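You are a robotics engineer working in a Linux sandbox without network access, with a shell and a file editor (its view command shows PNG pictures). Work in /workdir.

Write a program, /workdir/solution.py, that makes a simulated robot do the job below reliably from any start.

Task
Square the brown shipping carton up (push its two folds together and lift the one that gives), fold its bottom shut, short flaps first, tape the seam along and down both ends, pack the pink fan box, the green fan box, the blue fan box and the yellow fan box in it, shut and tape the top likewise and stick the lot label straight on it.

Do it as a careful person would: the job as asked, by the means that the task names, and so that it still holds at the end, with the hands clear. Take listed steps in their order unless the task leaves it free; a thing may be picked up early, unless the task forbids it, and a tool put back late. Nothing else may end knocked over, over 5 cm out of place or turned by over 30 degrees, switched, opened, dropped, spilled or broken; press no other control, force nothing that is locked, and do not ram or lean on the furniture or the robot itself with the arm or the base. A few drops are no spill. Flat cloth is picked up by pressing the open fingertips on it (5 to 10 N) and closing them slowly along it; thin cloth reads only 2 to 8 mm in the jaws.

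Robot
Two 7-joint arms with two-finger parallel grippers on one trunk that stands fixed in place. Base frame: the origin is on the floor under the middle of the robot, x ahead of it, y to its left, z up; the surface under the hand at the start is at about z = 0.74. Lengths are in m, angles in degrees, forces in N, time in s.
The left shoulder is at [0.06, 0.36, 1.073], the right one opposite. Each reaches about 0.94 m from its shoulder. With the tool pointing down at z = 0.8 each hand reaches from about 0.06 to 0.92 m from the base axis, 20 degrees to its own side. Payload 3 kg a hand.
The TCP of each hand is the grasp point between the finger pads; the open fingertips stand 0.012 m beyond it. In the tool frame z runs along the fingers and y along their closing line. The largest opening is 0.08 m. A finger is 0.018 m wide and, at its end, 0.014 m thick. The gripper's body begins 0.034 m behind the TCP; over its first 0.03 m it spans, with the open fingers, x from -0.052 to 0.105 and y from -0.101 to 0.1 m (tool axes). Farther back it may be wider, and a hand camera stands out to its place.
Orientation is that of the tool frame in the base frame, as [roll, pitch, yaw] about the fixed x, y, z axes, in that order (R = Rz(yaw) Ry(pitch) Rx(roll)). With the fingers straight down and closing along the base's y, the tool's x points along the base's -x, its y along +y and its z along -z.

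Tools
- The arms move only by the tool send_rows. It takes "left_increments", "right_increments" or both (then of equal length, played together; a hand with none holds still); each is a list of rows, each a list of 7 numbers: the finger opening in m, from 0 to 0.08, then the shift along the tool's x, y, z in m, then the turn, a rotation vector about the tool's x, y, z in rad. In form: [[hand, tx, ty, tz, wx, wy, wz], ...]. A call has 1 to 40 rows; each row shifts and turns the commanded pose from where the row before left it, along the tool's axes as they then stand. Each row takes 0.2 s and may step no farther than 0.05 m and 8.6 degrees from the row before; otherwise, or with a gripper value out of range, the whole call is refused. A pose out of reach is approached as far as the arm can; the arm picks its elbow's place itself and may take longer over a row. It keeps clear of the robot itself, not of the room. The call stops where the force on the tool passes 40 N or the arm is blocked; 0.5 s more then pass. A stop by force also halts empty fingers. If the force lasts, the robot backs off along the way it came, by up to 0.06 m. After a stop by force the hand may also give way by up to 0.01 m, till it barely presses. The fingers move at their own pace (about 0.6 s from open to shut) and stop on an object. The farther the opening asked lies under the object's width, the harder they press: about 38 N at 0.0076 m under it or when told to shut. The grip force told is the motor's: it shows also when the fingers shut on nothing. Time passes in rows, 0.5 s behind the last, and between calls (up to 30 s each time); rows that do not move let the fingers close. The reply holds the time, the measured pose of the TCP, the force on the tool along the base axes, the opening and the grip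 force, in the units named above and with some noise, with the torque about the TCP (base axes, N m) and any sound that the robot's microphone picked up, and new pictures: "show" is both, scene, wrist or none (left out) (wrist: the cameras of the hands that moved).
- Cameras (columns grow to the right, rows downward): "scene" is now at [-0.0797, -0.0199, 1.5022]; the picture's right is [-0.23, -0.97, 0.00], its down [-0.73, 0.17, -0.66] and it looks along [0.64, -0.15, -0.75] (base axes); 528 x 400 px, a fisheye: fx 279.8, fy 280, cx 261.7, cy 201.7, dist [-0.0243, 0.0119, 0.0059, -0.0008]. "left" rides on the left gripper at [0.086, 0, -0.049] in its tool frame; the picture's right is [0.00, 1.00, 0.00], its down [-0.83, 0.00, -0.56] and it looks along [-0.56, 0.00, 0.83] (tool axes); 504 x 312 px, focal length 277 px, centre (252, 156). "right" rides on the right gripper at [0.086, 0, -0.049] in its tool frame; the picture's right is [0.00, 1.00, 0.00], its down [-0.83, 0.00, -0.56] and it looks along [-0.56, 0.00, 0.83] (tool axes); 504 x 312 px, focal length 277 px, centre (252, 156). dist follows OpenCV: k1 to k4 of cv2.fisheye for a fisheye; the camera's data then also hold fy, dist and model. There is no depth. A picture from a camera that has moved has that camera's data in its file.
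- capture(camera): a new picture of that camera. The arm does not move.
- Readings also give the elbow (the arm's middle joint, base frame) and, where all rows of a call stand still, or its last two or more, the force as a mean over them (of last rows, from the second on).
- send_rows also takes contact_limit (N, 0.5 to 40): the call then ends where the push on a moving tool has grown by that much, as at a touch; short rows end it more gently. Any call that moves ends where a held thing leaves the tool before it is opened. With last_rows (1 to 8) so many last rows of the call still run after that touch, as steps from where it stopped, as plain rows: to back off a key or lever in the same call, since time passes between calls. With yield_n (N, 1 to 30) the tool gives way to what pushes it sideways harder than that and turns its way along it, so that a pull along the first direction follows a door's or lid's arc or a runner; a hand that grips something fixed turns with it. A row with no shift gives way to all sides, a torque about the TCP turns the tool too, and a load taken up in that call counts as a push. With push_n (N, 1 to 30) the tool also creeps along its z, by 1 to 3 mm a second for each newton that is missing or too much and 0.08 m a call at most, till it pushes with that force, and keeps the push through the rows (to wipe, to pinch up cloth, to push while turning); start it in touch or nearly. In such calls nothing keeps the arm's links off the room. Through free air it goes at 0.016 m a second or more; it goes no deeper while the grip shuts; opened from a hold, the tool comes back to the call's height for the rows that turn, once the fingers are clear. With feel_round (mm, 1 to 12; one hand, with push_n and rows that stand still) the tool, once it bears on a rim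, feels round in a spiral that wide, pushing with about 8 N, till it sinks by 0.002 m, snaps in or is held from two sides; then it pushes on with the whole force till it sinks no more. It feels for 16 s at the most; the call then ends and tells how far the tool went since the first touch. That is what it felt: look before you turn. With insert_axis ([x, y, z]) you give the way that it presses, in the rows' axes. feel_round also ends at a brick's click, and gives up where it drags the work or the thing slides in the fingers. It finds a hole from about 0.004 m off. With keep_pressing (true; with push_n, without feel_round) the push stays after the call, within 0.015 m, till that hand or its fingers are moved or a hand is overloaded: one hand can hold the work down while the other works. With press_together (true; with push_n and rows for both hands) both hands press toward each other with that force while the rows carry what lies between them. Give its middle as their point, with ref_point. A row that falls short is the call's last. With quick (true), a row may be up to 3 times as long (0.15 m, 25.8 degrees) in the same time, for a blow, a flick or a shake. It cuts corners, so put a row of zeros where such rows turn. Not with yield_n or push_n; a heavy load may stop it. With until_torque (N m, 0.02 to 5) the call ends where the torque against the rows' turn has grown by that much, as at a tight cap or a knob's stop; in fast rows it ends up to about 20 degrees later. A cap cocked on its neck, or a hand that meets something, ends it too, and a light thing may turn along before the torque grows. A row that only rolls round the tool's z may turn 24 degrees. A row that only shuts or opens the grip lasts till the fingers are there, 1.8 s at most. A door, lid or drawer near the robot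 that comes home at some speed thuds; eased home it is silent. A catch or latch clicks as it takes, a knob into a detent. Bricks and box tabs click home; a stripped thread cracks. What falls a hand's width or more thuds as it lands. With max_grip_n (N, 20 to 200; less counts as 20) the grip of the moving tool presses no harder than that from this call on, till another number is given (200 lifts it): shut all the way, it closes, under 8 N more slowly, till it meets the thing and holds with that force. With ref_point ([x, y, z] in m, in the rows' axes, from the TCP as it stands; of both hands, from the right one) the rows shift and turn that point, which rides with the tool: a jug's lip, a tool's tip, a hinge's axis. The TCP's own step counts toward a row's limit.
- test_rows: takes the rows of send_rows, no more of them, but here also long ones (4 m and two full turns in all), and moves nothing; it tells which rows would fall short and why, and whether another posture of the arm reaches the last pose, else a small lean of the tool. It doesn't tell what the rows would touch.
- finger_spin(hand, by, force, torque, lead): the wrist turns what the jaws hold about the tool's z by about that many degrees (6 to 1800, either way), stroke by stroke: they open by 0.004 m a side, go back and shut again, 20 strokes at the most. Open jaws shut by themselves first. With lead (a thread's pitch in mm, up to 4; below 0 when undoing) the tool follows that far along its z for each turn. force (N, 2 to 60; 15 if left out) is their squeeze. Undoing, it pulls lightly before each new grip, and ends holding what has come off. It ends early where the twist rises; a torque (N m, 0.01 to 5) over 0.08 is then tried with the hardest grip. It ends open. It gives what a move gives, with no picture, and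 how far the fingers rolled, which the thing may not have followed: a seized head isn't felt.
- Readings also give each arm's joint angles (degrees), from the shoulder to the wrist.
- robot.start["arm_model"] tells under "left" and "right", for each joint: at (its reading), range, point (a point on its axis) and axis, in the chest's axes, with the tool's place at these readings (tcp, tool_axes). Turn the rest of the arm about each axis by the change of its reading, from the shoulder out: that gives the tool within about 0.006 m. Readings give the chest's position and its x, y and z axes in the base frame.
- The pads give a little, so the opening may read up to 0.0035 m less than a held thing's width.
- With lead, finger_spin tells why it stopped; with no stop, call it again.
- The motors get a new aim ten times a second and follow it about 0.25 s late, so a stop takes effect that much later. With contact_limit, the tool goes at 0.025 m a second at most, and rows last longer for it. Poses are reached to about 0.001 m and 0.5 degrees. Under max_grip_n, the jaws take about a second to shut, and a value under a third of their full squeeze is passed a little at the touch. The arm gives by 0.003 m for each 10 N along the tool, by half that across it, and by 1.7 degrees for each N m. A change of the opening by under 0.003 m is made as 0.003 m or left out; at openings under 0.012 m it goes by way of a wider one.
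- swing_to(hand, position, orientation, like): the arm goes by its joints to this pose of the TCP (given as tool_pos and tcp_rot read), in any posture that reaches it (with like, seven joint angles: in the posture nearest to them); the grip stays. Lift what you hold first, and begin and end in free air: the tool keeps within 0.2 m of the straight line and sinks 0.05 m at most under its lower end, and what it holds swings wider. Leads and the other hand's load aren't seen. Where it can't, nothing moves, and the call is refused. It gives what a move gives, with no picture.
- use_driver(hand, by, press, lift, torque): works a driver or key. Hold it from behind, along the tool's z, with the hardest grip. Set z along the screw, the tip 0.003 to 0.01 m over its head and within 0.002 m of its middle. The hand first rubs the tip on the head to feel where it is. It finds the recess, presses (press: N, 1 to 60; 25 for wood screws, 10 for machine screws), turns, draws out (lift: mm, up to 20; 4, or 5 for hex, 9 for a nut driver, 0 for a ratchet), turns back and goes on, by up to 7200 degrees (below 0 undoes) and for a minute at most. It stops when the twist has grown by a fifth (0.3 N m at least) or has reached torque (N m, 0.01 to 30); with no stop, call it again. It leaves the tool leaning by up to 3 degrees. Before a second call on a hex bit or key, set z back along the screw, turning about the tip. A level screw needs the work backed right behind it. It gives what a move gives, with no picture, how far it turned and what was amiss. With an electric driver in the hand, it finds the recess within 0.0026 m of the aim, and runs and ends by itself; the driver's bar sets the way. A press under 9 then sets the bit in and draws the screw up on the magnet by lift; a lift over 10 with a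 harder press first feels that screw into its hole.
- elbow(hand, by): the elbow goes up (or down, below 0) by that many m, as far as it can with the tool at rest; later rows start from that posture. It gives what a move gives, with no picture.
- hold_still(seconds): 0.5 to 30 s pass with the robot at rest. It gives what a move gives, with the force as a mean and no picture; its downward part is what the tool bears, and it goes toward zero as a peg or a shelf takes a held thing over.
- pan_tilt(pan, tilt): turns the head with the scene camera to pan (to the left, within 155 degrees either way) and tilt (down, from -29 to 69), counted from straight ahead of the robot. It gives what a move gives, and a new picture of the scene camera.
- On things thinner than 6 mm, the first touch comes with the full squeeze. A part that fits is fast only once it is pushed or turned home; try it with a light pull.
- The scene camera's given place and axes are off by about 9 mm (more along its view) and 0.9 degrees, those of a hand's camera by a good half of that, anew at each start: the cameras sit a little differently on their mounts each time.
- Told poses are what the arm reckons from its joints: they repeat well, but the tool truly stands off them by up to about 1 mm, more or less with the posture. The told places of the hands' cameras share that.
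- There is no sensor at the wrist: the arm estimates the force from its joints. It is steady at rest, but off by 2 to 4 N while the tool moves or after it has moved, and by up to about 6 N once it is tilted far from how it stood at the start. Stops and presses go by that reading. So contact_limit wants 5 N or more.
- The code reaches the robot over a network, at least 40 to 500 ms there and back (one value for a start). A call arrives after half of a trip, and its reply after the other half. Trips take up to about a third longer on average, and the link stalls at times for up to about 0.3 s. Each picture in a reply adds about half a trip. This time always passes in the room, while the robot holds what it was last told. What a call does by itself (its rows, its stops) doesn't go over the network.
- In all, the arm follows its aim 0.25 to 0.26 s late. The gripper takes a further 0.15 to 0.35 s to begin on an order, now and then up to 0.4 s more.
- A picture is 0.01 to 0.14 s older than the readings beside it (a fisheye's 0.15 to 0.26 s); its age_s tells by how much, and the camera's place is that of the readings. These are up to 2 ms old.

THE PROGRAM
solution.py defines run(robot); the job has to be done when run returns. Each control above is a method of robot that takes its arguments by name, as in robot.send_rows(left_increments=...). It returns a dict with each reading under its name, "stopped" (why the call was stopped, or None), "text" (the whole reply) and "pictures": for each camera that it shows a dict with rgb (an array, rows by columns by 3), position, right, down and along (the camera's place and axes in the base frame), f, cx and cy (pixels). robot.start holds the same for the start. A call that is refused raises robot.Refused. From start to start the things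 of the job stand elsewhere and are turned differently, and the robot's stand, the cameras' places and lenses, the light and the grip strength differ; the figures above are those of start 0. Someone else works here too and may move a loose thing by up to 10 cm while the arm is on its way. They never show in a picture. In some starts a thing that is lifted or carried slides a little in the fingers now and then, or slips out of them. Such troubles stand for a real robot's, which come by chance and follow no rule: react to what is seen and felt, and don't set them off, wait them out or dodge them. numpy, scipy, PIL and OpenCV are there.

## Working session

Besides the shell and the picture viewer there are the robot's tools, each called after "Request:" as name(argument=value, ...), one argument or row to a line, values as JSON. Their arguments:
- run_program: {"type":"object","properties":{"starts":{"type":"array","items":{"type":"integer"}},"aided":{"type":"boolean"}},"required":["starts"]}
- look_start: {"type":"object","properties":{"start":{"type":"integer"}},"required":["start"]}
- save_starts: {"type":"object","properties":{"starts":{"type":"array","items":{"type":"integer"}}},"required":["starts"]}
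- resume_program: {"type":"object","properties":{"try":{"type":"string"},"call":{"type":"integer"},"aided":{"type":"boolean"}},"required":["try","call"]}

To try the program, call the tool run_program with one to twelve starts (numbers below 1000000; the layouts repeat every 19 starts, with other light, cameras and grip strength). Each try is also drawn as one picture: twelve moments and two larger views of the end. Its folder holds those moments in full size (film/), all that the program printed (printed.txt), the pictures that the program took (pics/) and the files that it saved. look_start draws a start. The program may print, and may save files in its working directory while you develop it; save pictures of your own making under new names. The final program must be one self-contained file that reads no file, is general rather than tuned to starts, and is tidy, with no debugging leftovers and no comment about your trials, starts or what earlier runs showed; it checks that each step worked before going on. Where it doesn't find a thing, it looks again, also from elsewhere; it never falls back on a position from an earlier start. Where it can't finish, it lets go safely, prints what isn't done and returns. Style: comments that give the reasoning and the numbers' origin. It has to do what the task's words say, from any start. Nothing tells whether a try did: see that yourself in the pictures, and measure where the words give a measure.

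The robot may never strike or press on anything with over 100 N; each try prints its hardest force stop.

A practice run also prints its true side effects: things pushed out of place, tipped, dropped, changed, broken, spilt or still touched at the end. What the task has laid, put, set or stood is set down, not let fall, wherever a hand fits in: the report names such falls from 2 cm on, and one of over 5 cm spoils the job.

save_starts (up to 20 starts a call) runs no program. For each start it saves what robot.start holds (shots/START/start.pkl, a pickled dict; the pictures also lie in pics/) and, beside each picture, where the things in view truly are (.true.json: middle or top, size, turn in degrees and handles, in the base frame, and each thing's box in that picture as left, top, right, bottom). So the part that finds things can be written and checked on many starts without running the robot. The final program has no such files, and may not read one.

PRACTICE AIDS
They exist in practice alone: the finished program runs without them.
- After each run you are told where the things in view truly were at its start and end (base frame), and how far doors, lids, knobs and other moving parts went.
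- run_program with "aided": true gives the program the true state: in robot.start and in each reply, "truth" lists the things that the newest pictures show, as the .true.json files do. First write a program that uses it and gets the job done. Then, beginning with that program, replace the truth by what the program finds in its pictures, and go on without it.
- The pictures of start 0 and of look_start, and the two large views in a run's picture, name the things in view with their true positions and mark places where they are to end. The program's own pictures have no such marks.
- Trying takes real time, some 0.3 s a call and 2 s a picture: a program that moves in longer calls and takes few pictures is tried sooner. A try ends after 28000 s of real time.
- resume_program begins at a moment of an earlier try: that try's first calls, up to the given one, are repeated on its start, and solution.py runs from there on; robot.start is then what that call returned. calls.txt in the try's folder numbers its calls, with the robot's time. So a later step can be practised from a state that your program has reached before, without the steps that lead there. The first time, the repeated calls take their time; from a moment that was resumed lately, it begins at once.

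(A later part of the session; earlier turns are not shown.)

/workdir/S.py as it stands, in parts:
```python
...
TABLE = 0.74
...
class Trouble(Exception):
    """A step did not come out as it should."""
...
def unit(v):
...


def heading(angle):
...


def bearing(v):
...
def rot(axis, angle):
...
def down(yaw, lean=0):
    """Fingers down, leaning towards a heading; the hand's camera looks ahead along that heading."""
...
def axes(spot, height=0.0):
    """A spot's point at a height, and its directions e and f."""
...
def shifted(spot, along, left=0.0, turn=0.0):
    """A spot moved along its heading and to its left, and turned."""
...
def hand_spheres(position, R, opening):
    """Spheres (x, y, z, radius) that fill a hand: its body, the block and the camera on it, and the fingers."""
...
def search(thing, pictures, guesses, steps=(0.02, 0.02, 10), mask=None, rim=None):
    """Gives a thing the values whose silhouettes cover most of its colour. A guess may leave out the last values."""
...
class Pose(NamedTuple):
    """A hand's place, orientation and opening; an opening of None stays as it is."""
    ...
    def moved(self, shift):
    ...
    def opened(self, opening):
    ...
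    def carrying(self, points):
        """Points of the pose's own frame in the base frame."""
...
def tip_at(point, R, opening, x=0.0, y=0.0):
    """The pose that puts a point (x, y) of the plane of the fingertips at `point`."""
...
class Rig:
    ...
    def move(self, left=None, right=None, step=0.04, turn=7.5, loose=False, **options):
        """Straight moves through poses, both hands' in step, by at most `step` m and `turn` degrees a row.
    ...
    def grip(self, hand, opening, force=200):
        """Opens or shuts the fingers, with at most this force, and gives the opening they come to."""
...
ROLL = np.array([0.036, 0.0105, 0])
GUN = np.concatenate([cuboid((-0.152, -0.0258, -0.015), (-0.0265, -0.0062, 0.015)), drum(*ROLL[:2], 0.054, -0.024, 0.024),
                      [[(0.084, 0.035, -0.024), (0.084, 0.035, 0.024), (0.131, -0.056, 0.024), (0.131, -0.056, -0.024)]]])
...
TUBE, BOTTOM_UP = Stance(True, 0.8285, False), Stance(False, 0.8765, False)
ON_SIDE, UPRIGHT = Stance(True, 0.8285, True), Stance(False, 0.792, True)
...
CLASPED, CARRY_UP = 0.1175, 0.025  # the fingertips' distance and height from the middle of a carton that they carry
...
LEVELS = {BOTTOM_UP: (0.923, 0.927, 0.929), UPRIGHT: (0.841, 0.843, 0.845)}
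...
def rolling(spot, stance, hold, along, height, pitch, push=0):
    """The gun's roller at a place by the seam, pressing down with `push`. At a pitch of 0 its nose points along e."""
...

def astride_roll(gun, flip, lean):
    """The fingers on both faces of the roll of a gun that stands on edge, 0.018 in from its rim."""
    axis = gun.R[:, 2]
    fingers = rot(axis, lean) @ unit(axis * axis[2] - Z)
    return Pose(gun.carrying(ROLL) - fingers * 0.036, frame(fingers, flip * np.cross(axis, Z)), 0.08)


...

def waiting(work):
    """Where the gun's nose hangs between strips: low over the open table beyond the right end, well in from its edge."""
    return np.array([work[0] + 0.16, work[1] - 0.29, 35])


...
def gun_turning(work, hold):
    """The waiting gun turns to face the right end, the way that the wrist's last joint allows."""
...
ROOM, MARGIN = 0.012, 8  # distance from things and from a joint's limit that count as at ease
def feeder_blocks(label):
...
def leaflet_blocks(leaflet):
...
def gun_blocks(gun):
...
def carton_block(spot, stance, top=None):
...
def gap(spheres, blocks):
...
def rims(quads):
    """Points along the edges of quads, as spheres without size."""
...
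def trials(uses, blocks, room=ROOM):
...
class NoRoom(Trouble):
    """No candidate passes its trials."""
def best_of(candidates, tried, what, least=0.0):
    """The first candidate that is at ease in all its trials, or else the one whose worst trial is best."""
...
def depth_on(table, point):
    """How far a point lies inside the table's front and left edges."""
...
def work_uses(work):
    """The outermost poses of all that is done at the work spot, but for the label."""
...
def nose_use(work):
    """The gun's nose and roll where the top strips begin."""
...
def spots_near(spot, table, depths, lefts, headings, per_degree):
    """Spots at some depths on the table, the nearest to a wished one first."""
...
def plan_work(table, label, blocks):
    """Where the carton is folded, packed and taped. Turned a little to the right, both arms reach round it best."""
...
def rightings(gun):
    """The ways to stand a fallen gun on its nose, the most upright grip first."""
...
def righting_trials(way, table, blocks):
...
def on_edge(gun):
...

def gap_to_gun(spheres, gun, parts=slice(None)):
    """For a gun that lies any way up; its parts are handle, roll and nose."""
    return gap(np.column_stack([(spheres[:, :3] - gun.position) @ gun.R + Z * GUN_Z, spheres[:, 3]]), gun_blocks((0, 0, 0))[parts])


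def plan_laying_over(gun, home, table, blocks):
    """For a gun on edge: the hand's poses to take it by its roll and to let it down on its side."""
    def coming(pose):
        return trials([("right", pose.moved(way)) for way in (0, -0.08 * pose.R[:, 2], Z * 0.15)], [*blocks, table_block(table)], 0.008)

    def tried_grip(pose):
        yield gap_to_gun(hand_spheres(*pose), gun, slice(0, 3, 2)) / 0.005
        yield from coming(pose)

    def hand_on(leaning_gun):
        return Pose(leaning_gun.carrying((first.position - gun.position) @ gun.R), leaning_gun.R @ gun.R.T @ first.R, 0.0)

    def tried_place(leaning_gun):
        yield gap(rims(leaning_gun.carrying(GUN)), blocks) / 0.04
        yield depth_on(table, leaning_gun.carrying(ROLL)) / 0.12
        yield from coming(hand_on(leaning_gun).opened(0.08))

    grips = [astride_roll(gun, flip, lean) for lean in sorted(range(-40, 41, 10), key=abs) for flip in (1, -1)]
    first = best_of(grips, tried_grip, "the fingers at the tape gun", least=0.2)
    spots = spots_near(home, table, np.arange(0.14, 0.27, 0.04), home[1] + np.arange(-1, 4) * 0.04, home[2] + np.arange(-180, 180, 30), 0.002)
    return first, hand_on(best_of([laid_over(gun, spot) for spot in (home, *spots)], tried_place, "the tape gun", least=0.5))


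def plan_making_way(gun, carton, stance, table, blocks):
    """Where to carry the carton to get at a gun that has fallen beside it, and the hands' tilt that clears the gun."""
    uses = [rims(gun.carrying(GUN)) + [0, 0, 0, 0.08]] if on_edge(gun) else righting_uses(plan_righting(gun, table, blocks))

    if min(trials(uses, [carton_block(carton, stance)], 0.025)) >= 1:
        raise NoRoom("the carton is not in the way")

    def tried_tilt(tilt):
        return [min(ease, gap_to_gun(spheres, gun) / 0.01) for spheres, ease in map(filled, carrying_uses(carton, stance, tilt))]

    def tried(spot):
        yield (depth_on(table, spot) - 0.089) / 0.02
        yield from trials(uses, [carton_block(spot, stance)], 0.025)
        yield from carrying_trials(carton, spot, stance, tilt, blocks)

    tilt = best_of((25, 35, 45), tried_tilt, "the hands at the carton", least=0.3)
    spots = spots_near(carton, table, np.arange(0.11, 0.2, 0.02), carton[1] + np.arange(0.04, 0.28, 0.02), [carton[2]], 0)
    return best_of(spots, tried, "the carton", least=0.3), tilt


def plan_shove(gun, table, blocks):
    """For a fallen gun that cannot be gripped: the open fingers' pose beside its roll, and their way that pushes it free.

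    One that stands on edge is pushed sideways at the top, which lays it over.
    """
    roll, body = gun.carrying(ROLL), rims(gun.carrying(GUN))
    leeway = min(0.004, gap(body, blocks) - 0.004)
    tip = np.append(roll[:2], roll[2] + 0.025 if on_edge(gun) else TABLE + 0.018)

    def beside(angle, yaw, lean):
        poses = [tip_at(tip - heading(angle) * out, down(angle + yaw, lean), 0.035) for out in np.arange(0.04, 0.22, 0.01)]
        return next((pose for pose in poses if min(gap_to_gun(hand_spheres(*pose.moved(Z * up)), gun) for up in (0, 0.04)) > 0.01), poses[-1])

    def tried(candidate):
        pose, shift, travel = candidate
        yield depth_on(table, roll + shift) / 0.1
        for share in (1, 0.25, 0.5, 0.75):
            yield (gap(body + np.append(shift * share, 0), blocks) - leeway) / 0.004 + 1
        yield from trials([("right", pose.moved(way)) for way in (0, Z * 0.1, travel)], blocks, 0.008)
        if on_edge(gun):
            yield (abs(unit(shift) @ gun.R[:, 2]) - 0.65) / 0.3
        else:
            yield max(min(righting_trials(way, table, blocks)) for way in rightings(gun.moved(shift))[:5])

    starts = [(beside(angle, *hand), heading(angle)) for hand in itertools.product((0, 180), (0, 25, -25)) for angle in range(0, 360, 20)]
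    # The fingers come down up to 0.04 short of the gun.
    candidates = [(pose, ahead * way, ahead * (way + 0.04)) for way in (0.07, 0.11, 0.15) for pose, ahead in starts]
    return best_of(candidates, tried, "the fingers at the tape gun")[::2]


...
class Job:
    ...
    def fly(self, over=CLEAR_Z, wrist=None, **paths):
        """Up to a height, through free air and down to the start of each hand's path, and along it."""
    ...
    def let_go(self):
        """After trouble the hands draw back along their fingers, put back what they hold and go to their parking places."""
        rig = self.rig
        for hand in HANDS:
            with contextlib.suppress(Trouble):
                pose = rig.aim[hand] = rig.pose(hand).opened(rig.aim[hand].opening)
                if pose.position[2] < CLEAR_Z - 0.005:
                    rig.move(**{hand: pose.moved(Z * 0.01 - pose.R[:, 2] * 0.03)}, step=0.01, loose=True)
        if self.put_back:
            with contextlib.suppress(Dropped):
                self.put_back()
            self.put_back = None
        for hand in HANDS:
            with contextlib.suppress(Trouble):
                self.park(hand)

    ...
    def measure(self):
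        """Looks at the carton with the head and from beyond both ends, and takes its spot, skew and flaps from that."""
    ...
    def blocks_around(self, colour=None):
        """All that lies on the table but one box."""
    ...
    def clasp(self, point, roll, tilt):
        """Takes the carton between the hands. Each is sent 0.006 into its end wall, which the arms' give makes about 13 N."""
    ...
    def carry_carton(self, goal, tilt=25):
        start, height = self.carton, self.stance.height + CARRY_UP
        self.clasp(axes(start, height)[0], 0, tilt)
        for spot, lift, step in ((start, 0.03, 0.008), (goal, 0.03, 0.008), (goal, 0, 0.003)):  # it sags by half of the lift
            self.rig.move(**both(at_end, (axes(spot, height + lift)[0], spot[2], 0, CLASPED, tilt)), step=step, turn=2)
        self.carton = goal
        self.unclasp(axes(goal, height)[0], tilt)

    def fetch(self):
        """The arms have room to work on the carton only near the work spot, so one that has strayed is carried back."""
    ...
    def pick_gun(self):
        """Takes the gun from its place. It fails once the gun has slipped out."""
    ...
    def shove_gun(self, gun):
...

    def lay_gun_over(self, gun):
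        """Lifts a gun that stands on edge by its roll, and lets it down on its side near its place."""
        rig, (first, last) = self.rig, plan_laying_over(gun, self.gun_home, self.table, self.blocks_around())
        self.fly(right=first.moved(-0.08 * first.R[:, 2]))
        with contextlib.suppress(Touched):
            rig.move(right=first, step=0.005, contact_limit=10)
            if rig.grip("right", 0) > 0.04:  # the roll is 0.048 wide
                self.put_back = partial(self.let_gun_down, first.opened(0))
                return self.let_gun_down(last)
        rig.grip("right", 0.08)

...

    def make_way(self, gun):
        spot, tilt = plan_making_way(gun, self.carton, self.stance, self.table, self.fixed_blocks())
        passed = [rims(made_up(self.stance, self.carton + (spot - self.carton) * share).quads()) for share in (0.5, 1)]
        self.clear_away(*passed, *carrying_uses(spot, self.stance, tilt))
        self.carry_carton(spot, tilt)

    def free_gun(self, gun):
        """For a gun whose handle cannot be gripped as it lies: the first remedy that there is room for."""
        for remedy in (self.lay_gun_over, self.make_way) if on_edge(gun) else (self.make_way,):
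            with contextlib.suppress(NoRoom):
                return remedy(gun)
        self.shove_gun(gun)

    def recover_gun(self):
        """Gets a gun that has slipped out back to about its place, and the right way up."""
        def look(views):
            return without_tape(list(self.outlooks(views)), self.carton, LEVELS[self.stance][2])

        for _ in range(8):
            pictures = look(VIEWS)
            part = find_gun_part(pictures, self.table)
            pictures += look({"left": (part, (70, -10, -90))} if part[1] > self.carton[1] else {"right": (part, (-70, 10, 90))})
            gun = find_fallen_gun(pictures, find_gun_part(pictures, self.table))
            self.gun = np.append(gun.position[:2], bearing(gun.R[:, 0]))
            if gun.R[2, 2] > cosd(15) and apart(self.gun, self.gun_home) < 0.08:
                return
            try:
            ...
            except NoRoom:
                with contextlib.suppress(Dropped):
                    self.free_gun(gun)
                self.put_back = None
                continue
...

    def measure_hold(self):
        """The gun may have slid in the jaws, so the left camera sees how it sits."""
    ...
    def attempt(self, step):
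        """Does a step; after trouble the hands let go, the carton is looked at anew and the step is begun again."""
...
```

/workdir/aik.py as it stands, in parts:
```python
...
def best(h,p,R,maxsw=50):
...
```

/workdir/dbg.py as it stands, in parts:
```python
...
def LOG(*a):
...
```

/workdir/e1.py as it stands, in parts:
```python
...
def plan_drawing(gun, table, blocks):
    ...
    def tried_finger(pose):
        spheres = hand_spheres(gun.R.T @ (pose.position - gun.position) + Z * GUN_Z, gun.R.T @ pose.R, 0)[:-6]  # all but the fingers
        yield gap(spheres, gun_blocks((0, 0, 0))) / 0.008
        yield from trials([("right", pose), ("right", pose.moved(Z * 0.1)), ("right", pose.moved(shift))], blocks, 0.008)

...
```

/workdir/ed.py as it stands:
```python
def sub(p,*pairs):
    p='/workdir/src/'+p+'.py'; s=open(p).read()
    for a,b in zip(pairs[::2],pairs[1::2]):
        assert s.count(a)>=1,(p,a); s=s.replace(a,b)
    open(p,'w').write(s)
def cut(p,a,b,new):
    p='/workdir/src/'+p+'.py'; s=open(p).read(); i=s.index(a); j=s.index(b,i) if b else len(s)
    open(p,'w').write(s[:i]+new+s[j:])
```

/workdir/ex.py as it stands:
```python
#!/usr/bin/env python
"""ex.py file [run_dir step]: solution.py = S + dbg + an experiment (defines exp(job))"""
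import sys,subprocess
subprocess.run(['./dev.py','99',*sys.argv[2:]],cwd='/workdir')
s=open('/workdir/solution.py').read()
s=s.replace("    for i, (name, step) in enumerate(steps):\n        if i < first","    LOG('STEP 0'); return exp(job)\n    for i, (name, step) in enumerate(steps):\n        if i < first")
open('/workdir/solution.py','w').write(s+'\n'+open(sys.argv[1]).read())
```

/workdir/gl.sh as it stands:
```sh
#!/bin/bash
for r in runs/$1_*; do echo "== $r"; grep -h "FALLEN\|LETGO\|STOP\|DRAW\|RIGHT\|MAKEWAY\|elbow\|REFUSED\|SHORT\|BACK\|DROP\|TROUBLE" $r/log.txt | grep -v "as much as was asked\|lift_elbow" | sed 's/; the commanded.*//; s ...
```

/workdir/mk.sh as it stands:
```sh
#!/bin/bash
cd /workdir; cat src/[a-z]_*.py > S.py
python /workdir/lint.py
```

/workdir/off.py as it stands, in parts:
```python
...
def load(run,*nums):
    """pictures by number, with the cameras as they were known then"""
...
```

```bash
cd /workdir && cat > e131.py <<'E'
from ed import *
sub('g_job', '''        start, height = self.carton, self.stance.height + CARRY_UP
        self.clasp(axes(start, height)[0], 0, tilt)
        for spot, lift, step in ((start, 0.03, 0.008), (goal, 0.03, 0.008), (goal, 0, 0.003)):  # it sags by half of the lift
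''', '''        """On its taped bottom the carton slides. On the edges of its flaps it has to be lifted, and sags by half of that."""
        start, height, up = self.carton, self.stance.height + CARRY_UP, 0 if self.stance == UPRIGHT else 0.03
        self.clasp(axes(start, height)[0], 0, tilt)
        for spot, lift, step in ((start, up, 0.008), (goal, up, 0.006), (goal, 0, 0.003)):
''', '''    def lay_gun_over(self, gun):
''', '''    def topple_gun(self, gun):
        rig, (pose, shift) = self.rig, plan_toppling(gun, self.table, self.blocks_around())
        self.fly(right=pose.moved(Z * 0.03))
        with contextlib.suppress(Touched):
            rig.move(right=pose.moved(Z * -0.015), step=0.005, contact_limit=8)
        rig.move(right=rig.aim["right"].moved(shift), step=0.006, push_n=8)
        rig.aim["right"] = rig.pose("right").opened(0)

    def lay_gun_over(self, gun):
''', '''        for remedy in (self.lay_gun_over, self.make_way) if on_edge(gun) else (self.make_way,):
            with contextlib.suppress(NoRoom):
                return remedy(gun)
        self.shove_gun(gun)
''', '''        on_edge_remedies = self.lay_gun_over, self.make_way, self.topple_gun
        for remedy in on_edge_remedies if on_edge(gun) else (self.make_way, self.shove_gun):
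            with contextlib.suppress(NoRoom):
                return remedy(gun)
        raise Trouble("there is no room for the fingers at the tape gun")
''')
sub('f_plan', '''    """For a fallen gun that cannot be gripped: the open fingers' pose beside its roll, and their way that pushes it free.

    One that stands on edge is pushed sideways at the top, which lays it over.
    """
''', '''    """For a fallen gun that cannot be gripped: the open fingers' pose beside its roll, and their way that pushes it free."""
''', 'tip = np.append(roll[:2], roll[2] + 0.025 if on_edge(gun) else TABLE + 0.018)', 'tip = np.append(roll[:2], TABLE + 0.018)',
'''        if on_edge(gun):
            yield (abs(unit(shift) @ gun.R[:, 2]) - 0.65) / 0.3
        else:
            yield max(min(righting_trials(way, table, blocks)) for way in rightings(gun.moved(shift))[:5])
''', '''        yield max(min(righting_trials(way, table, blocks)) for way in rightings(gun.moved(shift))[:5])
''', '''def plan_shove(''', '''def plan_toppling(gun, table, blocks):
    """For a gun on edge with no room beside it: the shut fingers' pose on top of its roll, and their way that lays it over."""
    top = gun.carrying(ROLL) + Z * 0.054

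    def tried(candidate):
        pose, shift = candidate
        yield depth_on(table, top + shift) / 0.05
        yield gap(rims(gun.carrying(GUN) + shift), blocks) / ROOM
        yield gap_to_gun(hand_spheres(*pose), gun, slice(0, 3, 2)) / 0.005
        yield from trials([("right", pose.moved(way)) for way in (0, Z * 0.1, shift + pose.R[:, 2] * 0.04)], blocks, 0.008)

    # Towards its side plate, it lands the right way up.
    ways = itertools.product(bearing(gun.R[:, 2]) + np.array([180, 0]), (0, 15, -15, 30, -30), (0, 180, 90, -90))
    return best_of([(tip_at(top, down(angle + yaw, lean), 0.0), heading(angle) * 0.08) for angle, lean, yaw in ways],
                   tried, "the fingers at the tape gun")


def plan_shove(''')
E
python e131.py && ./mk.sh && cat > k92.py <<'E'
from off import *
import time
d=pickle.load(open('runs/128_start102/state14.pkl','rb'))[1][1]; tb=d['table']
fixed=feeder_blocks(d['label'])+leaflet_blocks(d['leaflet'])
def remedy(gun,carton,stance,top):
    blocks=fixed+[carton_block(carton,stance,top)]
    for n,f in (('lay',lambda:plan_laying_over(gun,d['gun_home'],tb,blocks)),('way',lambda:plan_making_way(gun,carton,stance,tb,fixed)),('top',lambda:plan_toppling(gun,tb,blocks))):
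        try: r=f(); return n
        except NoRoom: pass
    return '---'
c=d['carton']; print(c,tb)
gun=Pose(np.array([0.427,-0.328,0.784]),rot(Z,-17)@rot(Y,-25)@rot(X,-90))
print(remedy(gun,np.array([0.517,-0.178,68]),UPRIGHT,0.9), plan_toppling(gun,tb,fixed+[carton_block(np.array([0.517,-0.178,68]),UPRIGHT,0.9)]))
for stance,top in ((UPRIGHT,0.9),(BOTTOM_UP,0.985)):
  for out in (0.155,0.175,0.2,0.25):
    row=[]
    for acr in (-0.06,0,0.06):
      for yaw in (-90,90,-70,110):
        for roll in (90,-90):
          R=rot(Z,c[2]+yaw)@rot(Y,-10 if roll<0 else 10)@rot(X,roll)
          p=np.append(shifted(c,-out,acr)[:2],0)-R@ROLL; g=Pose(p,R); g=g.moved(Z*(TABLE-g.carrying(GUN)[...,2].min()))
          row.append('.' if gap(rims(g.carrying(GUN)),[carton_block(c,stance,top)])<0 else remedy(g,c,stance,top)[0])
    print(stance.height,out,''.join(row))
E
time python k92.py
```

```text
[ 0.5161 -0.1782 67.6268] [0.368 0.294 0.   ]Traceback (most recent call last):
  File "/workdir/k92.py", line 13, in <module>
    print(remedy(gun,np.array([0.517,-0.178,68]),UPRIGHT,0.9), plan_toppling(gun,tb,fixed+[carton_block(np.array([0.517,-0.178,68]),UPRIGHT,0.9)]))
                                                               ~~~~~~~~~~~~~^^^^^^^^^^^^^^^^^^^^^^^^^^^^^^^^^^^^^^^^^^^^^^^^^^^^^^^^^^^^^^^^^^^^^^
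  File "/workdir/S.py", line 1546, in plan_toppling
    return best_of([(tip_at(top, down(angle + yaw, lean), 0.0), heading(angle) * 0.08) for angle, lean, yaw in ways],
                   tried, "the fingers at the tape gun")
  File "/workdir/S.py", line 1264, in best_of
    raise NoRoom(f"there is no room for {what}")
S.NoRoom: there is no room for the fingers at the tape gun

real	0m0.553s
user	0m0.710s
sys	0m0.020s
```

```bash
cd /workdir && grep FALLEN runs/128_start102/log.txt | tail -1; cat > k93.py <<'E'
from off import *
d=pickle.load(open('runs/128_start102/state14.pkl','rb'))[1][1]; tb=d['table']
fixed=feeder_blocks(d['label'])+leaflet_blocks(d['leaflet']); blocks=fixed+[carton_block(np.array([0.517,-0.178,68]),UPRIGHT,0.9)]
for pitch,roll in ((-25,-90),(10,-90),(10,90)):
  gun=Pose(np.array([0.427,-0.328,0.784]),rot(Z,-17)@rot(Y,pitch)@rot(X,roll)); print(gun.carrying(np.array([-0.0915,-0.0172,0])),gun.carrying(ROLL),gun.R[:,2])
gun=Pose(np.array([0.427,-0.328,0.784]),rot(Z,-17)@rot(Y,-25)@rot(X,-90))
top = gun.carrying(ROLL) + Z * 0.054
for lean in (0,15,-15,30):
  for yaw in (0,180,90,-90):
    a=bearing(gun.R[:,2])+180; pose=tip_at(top, down(a + yaw, lean), 0.0); shift=heading(a)*0.08
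    print(lean,yaw,np.round([depth_on(tb, top + shift) / 0.05,gap(rims(gun.carrying(GUN) + shift), blocks) / ROOM,gap_to_gun(hand_spheres(*pose), gun, slice(0, 3, 2)) / 0.005,*trials([("right", pose.moved(way)) for way in (0, Z * 0.1, shift + pose.R[:, 2] * 0.04)], blocks, 0.008)],1))
E
python k93.py
```

```text
FALLEN ['p175_scene'] [ 0.427 -0.33   0.786] handle [ 0.344 -0.306  0.751] z [ 0.28  0.96 -0.  ] | true [0.428, -0.329, 0.782] [[0.344, -0.304, 0.745]] -17.0 90
[ 0.3407 -0.3016  0.7609] [ 0.4624 -0.3388  0.7897] [0.2924 0.9563 0.    ]
[ 0.3437 -0.3025  0.8168] [ 0.4592 -0.3378  0.7674] [0.2924 0.9563 0.    ]
[ 0.338  -0.3008  0.783 ] [ 0.4626 -0.3389  0.7881] [-0.2924 -0.9563  0.    ]
0 0 [ 1.4  8.  -4.  -2.3  2.6  1.9]
0 180 [ 1.4  8.  -4.   0.2  2.6  1.9]
0 90 [ 1.4  8.  -3.3 -1.3  2.6  1.9]
0 -90 [ 1.4  8.  -4.  -1.3  2.6  1.9]
15 0 [ 1.4  8.  -4.2 -5.3  3.2  1.6]
15 180 [ 1.4  8.  -4.2  2.3  2.3  2.3]
15 90 [ 1.4  8.  -2.3 -2.   1.3  2.6]
15 -90 [ 1.4  8.  -3.8 -2.   3.9  2.7]
-15 0 [ 1.4  8.  -4.2  0.2  2.3  2.3]
-15 180 [ 1.4  8.  -4.2 -1.6  3.2  2.4]
-15 90 [ 1.4  8.  -3.8 -2.   3.9  2.7]
-15 -90 [ 1.4  8.  -2.3 -2.   1.3  2.7]
30 0 [ 1.4  8.  -4.5 -8.6  3.2  1.9]
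30 180 [ 1.4  8.  -4.5  2.5  2.2  2.6]
30 90 [ 1.4  8.  -1.2 -3.2  1.1  0.7]
30 -90 [ 1.4  8.  -4.8 -3.2  5.1  2.5]
```

```bash
cd /workdir && python - <<'E'
from ed import *
sub('f_plan','''        yield gap_to_gun(hand_spheres(*pose), gun, slice(0, 3, 2)) / 0.005
        yield from trials([("right", pose.moved(way)) for way in (0, Z * 0.1, shift + ''','''        yield from trials([("right", pose.moved(way)) for way in (0, Z * 0.1, shift + ''')
E
./mk.sh; time python k92.py
```

```text
[ 0.5161 -0.1782 67.6268] [0.368 0.294 0.   ]
top (Pose(position=array([ 0.4615, -0.3418,  0.8553]), R=array([[-0.2824, -0.9563,  0.0757],
       [-0.9237,  0.2924,  0.2475],
       [-0.2588,  0.    , -0.9659]]), opening=0.0), array([-0.0234, -0.0765,  0.    ]))
0.792 0.155 tttt....tttt....tttt....
0.792 0.175 tttttttttttttttt----tt..
0.792 0.2 tttttttttttttttt----tttt
0.792 0.25 llllllllltllltllltllltll
0.8765 0.155 wwww....wwww....wwww....
0.8765 0.175 wwwwwwwwwwwwwwwwwwwwww..
0.8765 0.2 wwwwwwwwwwwwwwwwwwwwwwww
0.8765 0.25 lwlllllllwlllwlllwlllwll
real	0m9.664s
user	0m9.794s
sys	0m0.048s
```

```bash
cd /workdir && cat > x80.py <<'E'
def _no(self, gun): raise NoRoom('off')
Job.lay_gun_over = Job.make_way = _no
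def exp(job):
    rig = job.rig
    job.measure()
    for turn, pitch, out in DROPS:
        LOG('DROP', turn, pitch)
        try:
            job.fetch()
            job.pick_gun()
            job.measure_hold()
            rig.move(right=[gun_turning(job.work, job.hold)[0],
                            rolling(shifted(job.carton, -out, 0, turn), job.stance, job.hold, 0, 0.8 - LEVELS[job.stance][2], pitch)], step=0.02)
            rig.grip('right', 0.06)
            job.put_back = None
        except Trouble as t: LOG('T', t)
        try: raise Trouble('dropped on purpose')
        except Trouble: job.let_go()
        def rec():
            job.measure(); job.recover_gun(); job.measure()
        try: job.attempt(rec)
        except Trouble as t: LOG('TROUBLE', t); return
        LOG('BACK', job.gun_out, job.gun, job.gun_home, job.carton)
DROPS = ((90, -80, 0.21), (90, -100, 0.20), (70, -70, 0.21))
E
./ex.py x80.py 128_start100 5
```

```text
call ['146', '347.5', 's', 'send_rows'] 347.5
```

Request:
resume_program(
  try="128_start100",
  call=146,
  aided=true,
)

```text
start 100: the program ran to its end; ended at 782 s after 252 calls; force stops 0; side effects: pk gun on the floor; picture: runs/129_start100/film.png
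truly, at the start (base frame, m): brown shipping carton middle [0.683, -0.138, 0.742], turned -107.0 degrees; pink fan box middle [0.56, 0.051, 0.759], turned -16.0 degrees; brown shipping carton inside top [0.64, -0.124, 0.828], turned -107.0 degrees; green fan box middle [0.669, 0.159, 0.759], turned 3.0 degrees; blue fan box middle [0.654, 0.298, 0.759], turned -6.0 degrees; yellow fan box middle [0.814, 0.331, 0.759], turned -134.0 degrees; lot label middle [0.814, 0.098, 0.815], turned -79.0 degrees; brown shipping carton back bottom flap middle [0.543, -0.272, 0.752], turned to 0.0 degrees (shut 90.0, open 0.0); brown shipping carton front bottom flap middle [0.593, -0.11, 0.742], turned to 0.0 degrees (shut 90.0, open 0.0); brown shipping carton left bottom flap middle [0.608, -0.077, 0.749], turned to 0.0 degrees (shut 90.0, open 0.0); brown shipping carton back wall middle [0.632, -0.3, 0.752], turned to 178.0 degrees (shut 90.0, open 0.0); brown shipping carton left wall middle [0.693, -0.104, 0.749], turned to 2.0 degrees (shut 90.0, open 0.0); brown shipping carton back top flap middle [0.722, -0.328, 0.752], turned to 0.0 degrees (shut 90.0, open 0.0); brown shipping carton front top flap middle [0.772, -0.166, 0.742], turned to 0.0 degrees (shut 90.0, open 0.0); brown shipping carton left top flap middle [0.779, -0.131, 0.749], turned to 0.0 degrees (shut 90.0, open 0.0)
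truly, at the end (base frame, m): brown shipping carton middle [0.496, -0.161, 0.876], turned -100.0 degrees; pink fan box middle [0.508, 0.077, 0.759], turned -91.0 degrees; brown shipping carton inside top [0.582, -0.176, 0.921], turned -100.0 degrees; green fan box middle [0.669, 0.159, 0.759], turned 3.0 degrees; blue fan box middle [0.654, 0.298, 0.759], turned -6.0 degrees; yellow fan box middle [0.814, 0.331, 0.759], turned -134.0 degrees; lot label middle [0.814, 0.098, 0.815], turned -79.0 degrees; brown shipping carton right wall middle [0.56, -0.298, 0.876], turned to 88.3 degrees (shut 90.0, open 0.0)
truly, parts that move: brown shipping carton back bottom flap turns from 90 (shut) to 0 (open) degrees: 0 at the start, 0 to 81.1 on the way, 47.3 at the end; brown shipping carton front bottom flap turns from 90 (shut) to 0 (open) degrees: 0 at the start, 0 to 78.3 on the way, 45.5 at the end; brown shipping carton left bottom flap turns from 90 (shut) to 0 (open) degrees: 0 at the start, 0 to 153.8 on the way, 93.7 at the end; brown shipping carton back wall turns from 90 (shut) to 0 (open) degrees: 178 at the start, 45 to 178 on the way, 91.7 at the end; brown shipping carton left wall turns from 90 (shut) to 0 (open) degrees: 2 at the start, 2 to 135 on the way, 88.3 at the end; brown shipping carton back top flap turns from 90 (shut) to 0 (open) degrees: 0 at the start, 0 to 2 on the way, 1.5 at the end; brown shipping carton front top flap turns from 90 (shut) to 0 (open) degrees: 0 at the start, 0 to 1.6 on the way, 1 at the end; brown shipping carton left top flap turns from 90 (shut) to 0 (open) degrees: 0 at the start, 0 to 0 on the way, -0 at the end
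Trying again because the tape gun was not found.
Trying again because the tape gun was not found.
Trying again because the tape gun was not found.
```

```bash
cd /workdir && grep -v "^FIT\|outlooks\|park>\|measure>" runs/129_start100/log.txt | sed 's/ J\[[^]]*\]//g; s/; the commanded.*//' | grep -A14 "exp:" | head -24 | cut -c1-200
```

```text
  402.5 send_ run>exp:2675 R [ 0.561 -0.385  1.073] F[ 1 -2 -2] o0.022   
  405.3 send_ run>exp:2677 R [ 0.56  -0.385  1.073] F[ 0 -2  3] o0.060 thud G0 
LETGO <run_path>.Trouble: dropped on purpose []
  407.6 send_ exp>let_go:1686 R [ 0.566 -0.383  1.111] F[ 1 -1  2] o0.060   
  435.2 send_ rise>glide:1643 L [0.719 0.112 1.099] F[0 0 0] o0.080   
  440.5 send_ rise>glide:1643 L [0.508 0.26  1.1  ] F[ 1  0 -1] o0.080   
  447.2 send_ rise>glide:1643 L [ 0.382 -0.011  1.101] F[1 0 0] o0.080   
  459.6 send_ rise>glide:1643 R [ 0.721 -0.381  1.1  ] F[-1  0  0] o0.080   
  464.6 send_ rise>glide:1643 R [ 0.508 -0.53   1.1  ] F[0 0 0] o0.080   
  471.4 send_ rise>glide:1643 R [ 0.381 -0.259  1.1  ] F[ 0 -1  1] o0.080   
FALLEN not found [ 0.636 -0.156  0.949] [0.713, -0.469, 0.941]
LETGO <run_path>.Trouble: the tape gun was not found ['rec:2683', 'recover_gun:2215', 'find_fallen_gun:2646']
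  530.4 send_ rise>glide:1643 L [0.719 0.112 1.1  ] F[1 0 0] o0.080   
  535.8 send_ rise>glide:1643 L [0.507 0.259 1.1  ] F[0 0 0] o0.080   
  542.7 send_ rise>glide:1643 L [ 0.382 -0.012  1.1  ] F[ 1 -1  0] o0.080   
  553.6 send_ rise>glide:1643 R [ 0.719 -0.382  1.1  ] F[ 1 -1  0] o0.080   
```

```bash
cd /workdir && sed -i 's/shifted(job.carton, -out, 0, turn)/shifted(job.carton, -out, -0.09, turn)/; s/0.8 - LEVELS/0.78 - LEVELS/' x80.py && ./ex.py x80.py 128_start100 5; grep -l "on the floor" runs/*/printed.txt runs/*/*.txt 2>/dev/null | sort -u | head
```

```text
call ['146', '347.5', 's', 'send_rows'] 347.5
```

Request:
resume_program(
  try="128_start100",
  call=146,
  aided=true,
)

```text
start 100: the program ran to its end; ended at 1256 s after 456 calls; force stops 0; side effects: none; picture: runs/130_start100/film.png
truly, at the start (base frame, m): brown shipping carton middle [0.683, -0.138, 0.742], turned -107.0 degrees; pink fan box middle [0.56, 0.051, 0.759], turned -16.0 degrees; brown shipping carton inside top [0.64, -0.124, 0.828], turned -107.0 degrees; green fan box middle [0.669, 0.159, 0.759], turned 3.0 degrees; blue fan box middle [0.654, 0.298, 0.759], turned -6.0 degrees; yellow fan box middle [0.814, 0.331, 0.759], turned -134.0 degrees; lot label middle [0.814, 0.098, 0.815], turned -79.0 degrees; brown shipping carton back bottom flap middle [0.543, -0.272, 0.752], turned to 0.0 degrees (shut 90.0, open 0.0); brown shipping carton front bottom flap middle [0.593, -0.11, 0.742], turned to 0.0 degrees (shut 90.0, open 0.0); brown shipping carton left bottom flap middle [0.608, -0.077, 0.749], turned to 0.0 degrees (shut 90.0, open 0.0); brown shipping carton back wall middle [0.632, -0.3, 0.752], turned to 178.0 degrees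 (shut 90.0, open 0.0); brown shipping carton left wall middle [0.693, -0.104, 0.749], turned to 2.0 degrees (shut 90.0, open 0.0); brown shipping carton back top flap middle [0.722, -0.328, 0.752], turned to 0.0 degrees (shut 90.0, open 0.0); brown shipping carton front top flap middle [0.772, -0.166, 0.742], turned to 0.0 degrees (shut 90.0, open 0.0); brown shipping carton left top flap middle [0.779, -0.131, 0.749], turned to 0.0 degrees (shut 90.0, open 0.0)
truly, at the end (base frame, m): brown shipping carton middle [0.496, -0.161, 0.876], turned -100.0 degrees; pink fan box middle [0.508, 0.077, 0.759], turned -91.0 degrees; brown shipping carton inside top [0.582, -0.176, 0.921], turned -100.0 degrees; green fan box middle [0.669, 0.159, 0.759], turned 3.0 degrees; blue fan box middle [0.654, 0.298, 0.759], turned -6.0 degrees; yellow fan box middle [0.814, 0.331, 0.759], turned -134.0 degrees; lot label middle [0.814, 0.098, 0.815], turned -79.0 degrees; brown shipping carton right bottom flap middle [0.569, -0.256, 0.922], turned to 91.1 degrees (shut 90.0, open 0.0); brown shipping carton left bottom flap middle [0.594, -0.1, 0.92], turned to 93.7 degrees (shut 90.0, open 0.0); brown shipping carton front bottom flap middle [0.526, -0.166, 0.957], turned to 45.5 degrees (shut 90.0, open 0.0); brown shipping carton back bottom flap middle [0.635, -0.19, 0.956], turned to 47.3 degrees (shut 90.0, open 0.0); brown shipping carton right wall middle [0.56, -0.298, 0.876], turned to 88.3 degrees (shut 90.0, open 0.0); brown shipping carton left wall middle [0.602, -0.058, 0.876], turned to 88.3 degrees (shut 90.0, open 0.0); brown shipping carton back wall middle [0.666, -0.196, 0.876], turned to 91.7 degrees (shut 90.0, open 0.0); brown shipping carton right top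 flap middle [0.56, -0.298, 0.787], turned to -0.0 degrees (shut 90.0, open 0.0); brown shipping carton left top flap middle [0.602, -0.058, 0.787], turned to -0.0 degrees (shut 90.0, open 0.0)
truly, parts that move: brown shipping carton back bottom flap turns from 90 (shut) to 0 (open) degrees: 0 at the start, 0 to 47.3 on the way, 47.3 at the end; brown shipping carton front bottom flap turns from 90 (shut) to 0 (open) degrees: 0 at the start, 0 to 45.5 on the way, 45.5 at the end; brown shipping carton left bottom flap turns from 90 (shut) to 0 (open) degrees: 0 at the start, 0 to 93.7 on the way, 93.7 at the end; brown shipping carton back wall turns from 90 (shut) to 0 (open) degrees: 178 at the start, 91.7 to 178 on the way, 91.7 at the end; brown shipping carton left wall turns from 90 (shut) to 0 (open) degrees: 2 at the start, 2 to 88.3 on the way, 88.3 at the end; brown shipping carton back top flap turns from 90 (shut) to 0 (open) degrees: 0 at the start, 0 to 1.5 on the way, 1.5 at the end; brown shipping carton front top flap turns from 90 (shut) to 0 (open) degrees: 0 at the start, 0 to 1 on the way, 1 at the end; brown shipping carton left top flap turns from 90 (shut) to 0 (open) degrees: 0 at the start, 0 to 0 on the way, -0 at the end
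```

```bash
cd /workdir && grep "DROP\|FALLEN\|topple\|shove\|BACK\|RIGHT\|DRAW" runs/130_start100/log.txt | sed 's/ J\[[^]]*\]//g; s/; the commanded.*//; s/ handle \[[^]]*\]//; s/ \[\[[^]]*\]\]//' | head -40 | cut -c1-170
```

```text
DROP 90 -80
FALLEN ['p011_scene'] [ 0.543 -0.365  0.787] z [ 0.21  0.98 -0.  ] | true [0.541, -0.366, 0.783] -12.0 90
  502.8 swing topple_gun>fly:1657 R [ 0.579 -0.374  1.1  ] F[ 0 -1  1] o0.080   
  508.2 send_ topple_gun>fly:1659 R [ 0.579 -0.373  0.893] F[-1 -1  1] o0.000   
  510.7 send_ free_gun>topple_gun:2168 R [ 0.579 -0.373  0.86 ] F[-1 -1  2] o0.000   STOP stopped in row 9 (right hand): the force on the tool changed by as much as was a
  514.2 send_ free_gun>topple_gun:2169 R [ 0.564 -0.452  0.856] F[ 0 -1  2] o0.000   
FALLEN ['p022_scene'] [ 0.536 -0.451  0.769] z [-0.02 -0.04  1.  ] | true [0.534, -0.453, 0.769] -34.0 0
RIGHT [ 0.421 -0.397  0.768] [ 0.02  0.04 -1.  ] [-0.84  0.54  0.  ]
BACK False [ 0.736  -0.5649 12.4732] [ 0.7313 -0.5664 12.5763] [ 0.5814 -0.1769 80.2392]
DROP 90 -100
FALLEN ['p046_scene'] [ 0.525 -0.366  0.785] z [ 0.16  0.99 -0.  ] | true [0.524, -0.368, 0.781] -8.0 90
  802.6 swing topple_gun>fly:1657 R [ 0.56  -0.371  1.1  ] F[ 0 -1  0] o0.080   
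  807.1 send_ topple_gun>fly:1659 R [ 0.56  -0.371  0.893] F[0 0 2] o0.000   
  809.7 send_ free_gun>topple_gun:2168 R [ 0.56  -0.372  0.86 ] F[-1  0  2] o0.000   STOP stopped in row 9 (right hand): the force on the tool changed by as much as was a
  813.3 send_ free_gun>topple_gun:2169 R [ 0.547 -0.451  0.857] F[ 0 -2  3] o0.000   
FALLEN ['p057_scene'] [ 0.527 -0.455  0.769] z [-0.02 -0.04  1.  ] | true [0.525, -0.455, 0.769] -30.0 0
RIGHT [ 0.41  -0.407  0.768] [ 0.02  0.04 -1.  ] [-0.87  0.5   0.  ]
BACK False [ 0.7362 -0.5646 12.5351] [ 0.7313 -0.5664 12.5763] [ 0.5814 -0.1773 80.1934]
DROP 70 -70
FALLEN ['p081_scene'] [ 0.539 -0.357  0.786] z [ 0.38  0.92 -0.  ] | true [0.539, -0.359, 0.784] -22.0 90
  1103.8 swing topple_gun>fly:1657 R [ 0.573 -0.372  1.1  ] F[ 1 -1  2] o0.080   
  1109.4 send_ topple_gun>fly:1659 R [ 0.574 -0.37   0.89 ] F[ 0 -1  2] o0.000   
  1111.8 send_ free_gun>topple_gun:2168 R [ 0.574 -0.369  0.86 ] F[ 0 -1  1] o0.000   STOP stopped in row 8 (right hand): the force on the tool changed by as much as was 
  1115.3 send_ free_gun>topple_gun:2169 R [ 0.543 -0.444  0.858] F[ 0 -1  2] o0.000   
FALLEN ['p092_scene'] [ 0.514 -0.442  0.769] z [-0.03 -0.03  1.  ] | true [0.515, -0.443, 0.769] -42.0 0
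RIGHT [ 0.409 -0.37   0.768] [ 0.03  0.03 -1.  ] [-0.74  0.67  0.  ]
BACK False [ 0.7379 -0.5655 12.2581] [ 0.7313 -0.5664 12.5763] [ 0.5815 -0.1773 80.1648]
```

```bash
cd /workdir && cat > k94.py <<'E'
from off import *
import collections,re
from multiprocessing import Pool
def one(f):
    d=pickle.load(open(f,'rb'))[1][1]; tb=d['table']; c=d['carton']; rng=np.random.default_rng(int(re.search(r'start(\d+)',f)[1]))
    fixed=feeder_blocks(d['label'])+leaflet_blocks(d['leaflet']); C=collections.Counter(); bad=[]
    for k in range(30):
        stance,top=((UPRIGHT,0.9),(BOTTOM_UP,0.985))[k%2]; blocks=fixed+[carton_block(c,stance,top)]
        while 1:
            p=np.array([c[0]+rng.uniform(-0.1,0.25),c[1]+rng.uniform(-0.5,0.25),0]); roll=rng.choice((90,-90))
            R=rot(Z,rng.uniform(-180,180))@rot(Y,-15 if roll<0 else 10)@rot(X,roll); g=Pose(p-R@ROLL,R); g=g.moved(Z*(TABLE-g.carrying(GUN)[...,2].min()))
            if gap(rims(g.carrying(GUN)),blocks)>0 and depth_on(tb,p)>0.04: break
        r=''
        for n,fn in (('T',lambda:plan_toppling(g,tb,blocks)),('L',lambda:plan_laying_over(g,d['gun_home'],tb,blocks)),('W',lambda:plan_making_way(g,c,stance,tb,fixed))):
            try: fn(); r=n; break
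            except NoRoom: pass
        C[r]+=1
        if r!='T': bad.append((r,(p[:2]-c[:2]).round(2),round(depth_on(tb,p),2),round(bearing(R[:,2]))))
    return C,bad
with Pool(6) as P: R=P.map(one,sorted(glob.glob('runs/128_*/state14.pkl')))
print(sum((r[0] for r in R),collections.Counter()))
for r in R[:4]: print(r[1])
E
time python k94.py 2>&1 | sed 's/array//g; s/np.float64//g' | cut -c1-400
```

```text
Counter({'T': 335, 'L': 15, 'W': 6, '': 4})
[('L', ([0.17, 0.19]), (0.27), 88), ('', ([0.2 , 0.17]), (0.3), -119), ('', ([0.24, 0.11]), (0.34), 68)]
[('L', ([0.24, 0.25]), (0.22), -117), ('L', ([ 0.22, -0.14]), (0.37), 134)]
[('L', ([0.12, 0.18]), (0.24), -149), ('L', ([0.12, 0.21]), (0.24), 22), ('W', ([0.16, 0.02]), (0.28), 173)]
[('L', ([ 0.25, -0.  ]), (0.35), 108)]
real	0m5.370s
user	0m9.834s
sys	0m0.090s
```

```bash
cd /workdir && cp -r src src_bak131 && python - <<'E'
from ed import *
cut('e_poses','def astride_roll(','def waiting(','')
cut('f_plan','def plan_laying_over(','def plan_making_way(','')
cut('g_job','    def lay_gun_over(','    def make_way(','')
sub('f_plan','''def gap_to_gun(spheres, gun, parts=slice(None)):
    """For a gun that lies any way up; its parts are handle, roll and nose."""''','''def gap_to_gun(spheres, gun):
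    """For a gun that lies any way up."""''','gun_blocks((0, 0, 0))[parts])','gun_blocks((0, 0, 0)))',
'For a gun on edge with no room beside it: the','For a gun that stands on edge: the')
sub('g_job','''        on_edge_remedies = self.lay_gun_over, self.make_way, self.topple_gun
        for remedy in on_edge_remedies if on_edge(gun) else (self.make_way, self.shove_gun):
''','''        for remedy in (self.topple_gun, self.make_way) if on_edge(gun) else (self.make_way, self.shove_gun):
''','''                with contextlib.suppress(Dropped):
                    self.free_gun(gun)
                self.put_back = None
''','''                self.free_gun(gun)
''')
E
./mk.sh; grep -h "FALLEN\|LETGO" runs/1[0-2][0-9]_*/log.txt | grep -A1 "Dropped" | grep FALLEN | wc -l; cat > k95.py <<'E'
from off import *
import re
for f in sorted(glob.glob('runs/1[0-2][0-9]_*/log.txt')):
    L=open(f).read().splitlines(); dr=None; sp=f.replace('log.txt','state2.pkl')
    if not glob.glob(sp): continue
    d=pickle.load(open(sp,'rb'))[1][1]
    for i,l in enumerate(L):
        if l.startswith('STEP'): st=l.split()[1]
        if l.startswith('LETGO') and 'Dropped' in l and 'tape' in l: dr=re.findall(r"'(\w+):",l)[1:3]; prev=[x for x in L[max(0,i-3):i] if 'R [' in x]; pos=np.array(re.search(r'R \[([^]]*)\]',prev[-1])[1].split(),float) if prev else np.zeros(3)
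        if l.startswith('FALLEN') and dr:
            m=re.search(r'true \[([^]]*)\] .* (\S+)$',l)
            if m: p=np.array(m[1].split(','),float); print(f[5:-8],st,dr[0],'hand depth %.2f z %.2f'%(depth_on(d['table'],pos),pos[2]),'gun depth %.2f'%depth_on(d['table'],p),'tilt',m[2])
            else: print(f[5:-8],st,dr,'hand depth %.2f'%depth_on(d['table'],pos),l[:40])
            dr=None
E
python k95.py
```

```text
20
119_start61 5 tape_from_left hand depth 0.17 z 1.17 gun depth 0.17 tilt 176
119_start63 5 measure_hold hand depth 0.22 z 1.25 gun depth 0.18 tilt 176
119_start64 5 measure_hold hand depth 0.26 z 1.25 gun depth 0.20 tilt 176
125_start63 5 return_gun hand depth 0.30 z 1.07 gun depth 0.27 tilt 176
125_start64 5 measure_hold hand depth 0.26 z 1.06 gun depth 0.18 tilt 90
125_start64 14 tape_from_right hand depth 0.16 z 1.13 gun depth 0.05 tilt 90
125_start88 5 pick_gun hand depth 0.16 z 0.83 gun depth 0.27 tilt 0
125_start88 5 tape_from_right hand depth 0.15 z 1.20 gun depth 0.05 tilt 90
127_start24 5 tape_from_right hand depth 0.22 z 1.08 gun depth 0.04 tilt 90
127_start50 5 tape_from_left hand depth 0.14 z 1.21 gun depth 0.06 tilt 0
127_start88 5 tape_from_right hand depth 0.17 z 1.17 gun depth 0.12 tilt 90
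127_start92 5 tape_from_right hand depth 0.22 z 1.08 gun depth 0.10 tilt 90
128_start102 14 measure_hold hand depth 0.26 z 1.06 gun depth 0.19 tilt 90
128_start102 14 tape_from_left hand depth 0.15 z 1.14 gun depth 0.06 tilt 90
128_start110 5 pick_gun hand depth 0.18 z 0.89 gun depth 0.26 tilt 0
128_start110 14 measure_hold hand depth 0.22 z 1.13 gun depth 0.19 tilt 176
128_start42 14 tape_from_left hand depth 0.14 z 1.14 gun depth 0.17 tilt 176
128_start88 14 measure_hold hand depth 0.28 z 1.06 gun depth 0.23 tilt 90
```

```bash
cd /workdir && cat > k96.py <<'E'
from off import *
import re
from multiprocessing import Pool
F={}
for f in sorted(glob.glob('runs/1[0-2][0-9]_*/state2.pkl')): F[int(re.search(r'start(\d+)',f)[1])%19]=f
def one(k):
    d=pickle.load(open(F[k],'rb'))[1][1]; table=d['table']; label=d['label']
    blocks=feeder_blocks(label)+leaflet_blocks(d['leaflet'])+gun_blocks(d['gun'])
    def ok(work):
        def tried():
            yield gap(nose_use(work), feeder_blocks(label)) / ROOM
            yield from trials(work_uses(work), blocks)
        return all(t>=1 for t in tried())
    spots = spots_near((0.52, -0.2, 70), table, np.arange(0.11, 0.26, 0.02), np.arange(-0.26, -0.03, 0.02), range(65, 91, 5), 0.005)
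    edge=lambda w:depth_on(table,shifted(w,-0.2))
    w=plan_work(table,label,blocks); best=next((s for s in sorted(spots,key=lambda s:-edge(s)) if ok(s)),None)
    return f"{k} table {table.round(2)} now {w.round(2)} ease {ok(w)} edge {edge(w):.3f} | best {None if best is None else (best.round(2),round(edge(best),3))}"
with Pool(6) as P:
    for r in P.map(one,sorted(F)): print(r.replace('array','').replace('np.float64',''))
E
time python k96.py
```

```text
0 table [0.42 0.28 0.  ] now [ 0.53 -0.2  70.  ] ease True edge 0.042 | best (([ 0.59, -0.16, 90.  ]), (0.17))
1 table [0.31 0.38 0.5 ] now [ 0.47 -0.16 75.  ] ease True edge 0.097 | best (([ 0.51, -0.06, 90.  ]), (0.188))
2 table [0.47 0.33 0.  ] now [ 0.58 -0.16 85.  ] ease True edge 0.093 | best (([ 0.6 , -0.16, 90.  ]), (0.13))
3 table [0.32 0.43 0.  ] now [ 0.47 -0.2  80.  ] ease True edge 0.115 | best (([ 0.51, -0.2 , 90.  ]), (0.19))
4 table [0.37 0.48 0.  ] now [ 0.48 -0.2  80.  ] ease True edge 0.075 | best (([ 0.52, -0.18, 90.  ]), (0.15))
5 table [0.47 0.44 0.  ] now [ 0.58 -0.18 80.  ] ease True edge 0.075 | best (([ 0.62, -0.14, 90.  ]), (0.15))
6 table [0.47 0.43 0.  ] now [ 0.58 -0.18 80.  ] ease True edge 0.075 | best (([ 0.6 , -0.16, 90.  ]), (0.13))
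7 table [0.37 0.29 0.  ] now [ 0.52 -0.18 70.  ] ease True edge 0.082 | best (([ 0.58, -0.16, 90.  ]), (0.21))
8 table [0.41 0.28 0.5 ] now [ 0.53 -0.2  70.  ] ease True edge 0.040 | best (([ 0.61, -0.14, 90.  ]), (0.188))
9 table [0.42 0.43 0.  ] now [ 0.53 -0.2  80.  ] ease True edge 0.075 | best (([ 0.57, -0.18, 90.  ]), (0.15))
10 table [0.42 0.29 0.  ] now [ 0.53 -0.2  70.  ] ease True edge 0.042 | best (([ 0.61, -0.14, 90.  ]), (0.19))
11 table [0.37 0.44 0.  ] now [ 0.48 -0.2  75.  ] ease True edge 0.058 | best (([ 0.56, -0.08, 90.  ]), (0.19))
12 table [0.37 0.34 0.5 ] now [ 0.5  -0.16 75.  ] ease True edge 0.077 | best (([ 0.54, -0.12, 90.  ]), (0.168))
13 table [0.37 0.44 0.  ] now [ 0.5  -0.18 85.  ] ease True edge 0.113 | best (([ 0.52, -0.2 , 90.  ]), (0.15))
14 table [0.42 0.44 0.  ] now [ 0.53 -0.2  80.  ] ease True edge 0.075 | best (([ 0.57, -0.18, 90.  ]), (0.15))
15 table [0.47 0.34 0.  ] now [ 0.58 -0.18 70.  ] ease True edge 0.042 | best (([ 0.62, -0.14, 90.  ]), (0.15))
16 table [0.32 0.39 0.  ] now [ 0.43 -0.22 85.  ] ease True edge 0.093 | best (([ 0.45, -0.1 , 90.  ]), (0.13))
17 table [0.42 0.39 0.  ] now [ 0.53 -0.18 75.  ] ease True edge 0.058 | best (([ 0.59, -0.16, 90.  ]), (0.17))
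18 table [0.47 0.44 0.  ] now [ 0.58 -0.18 80.  ] ease True edge 0.075 | best (([ 0.62, -0.14, 90.  ]), (0.15))
real	0m11.543s
user	0m22.112s
sys	0m0.103s
```

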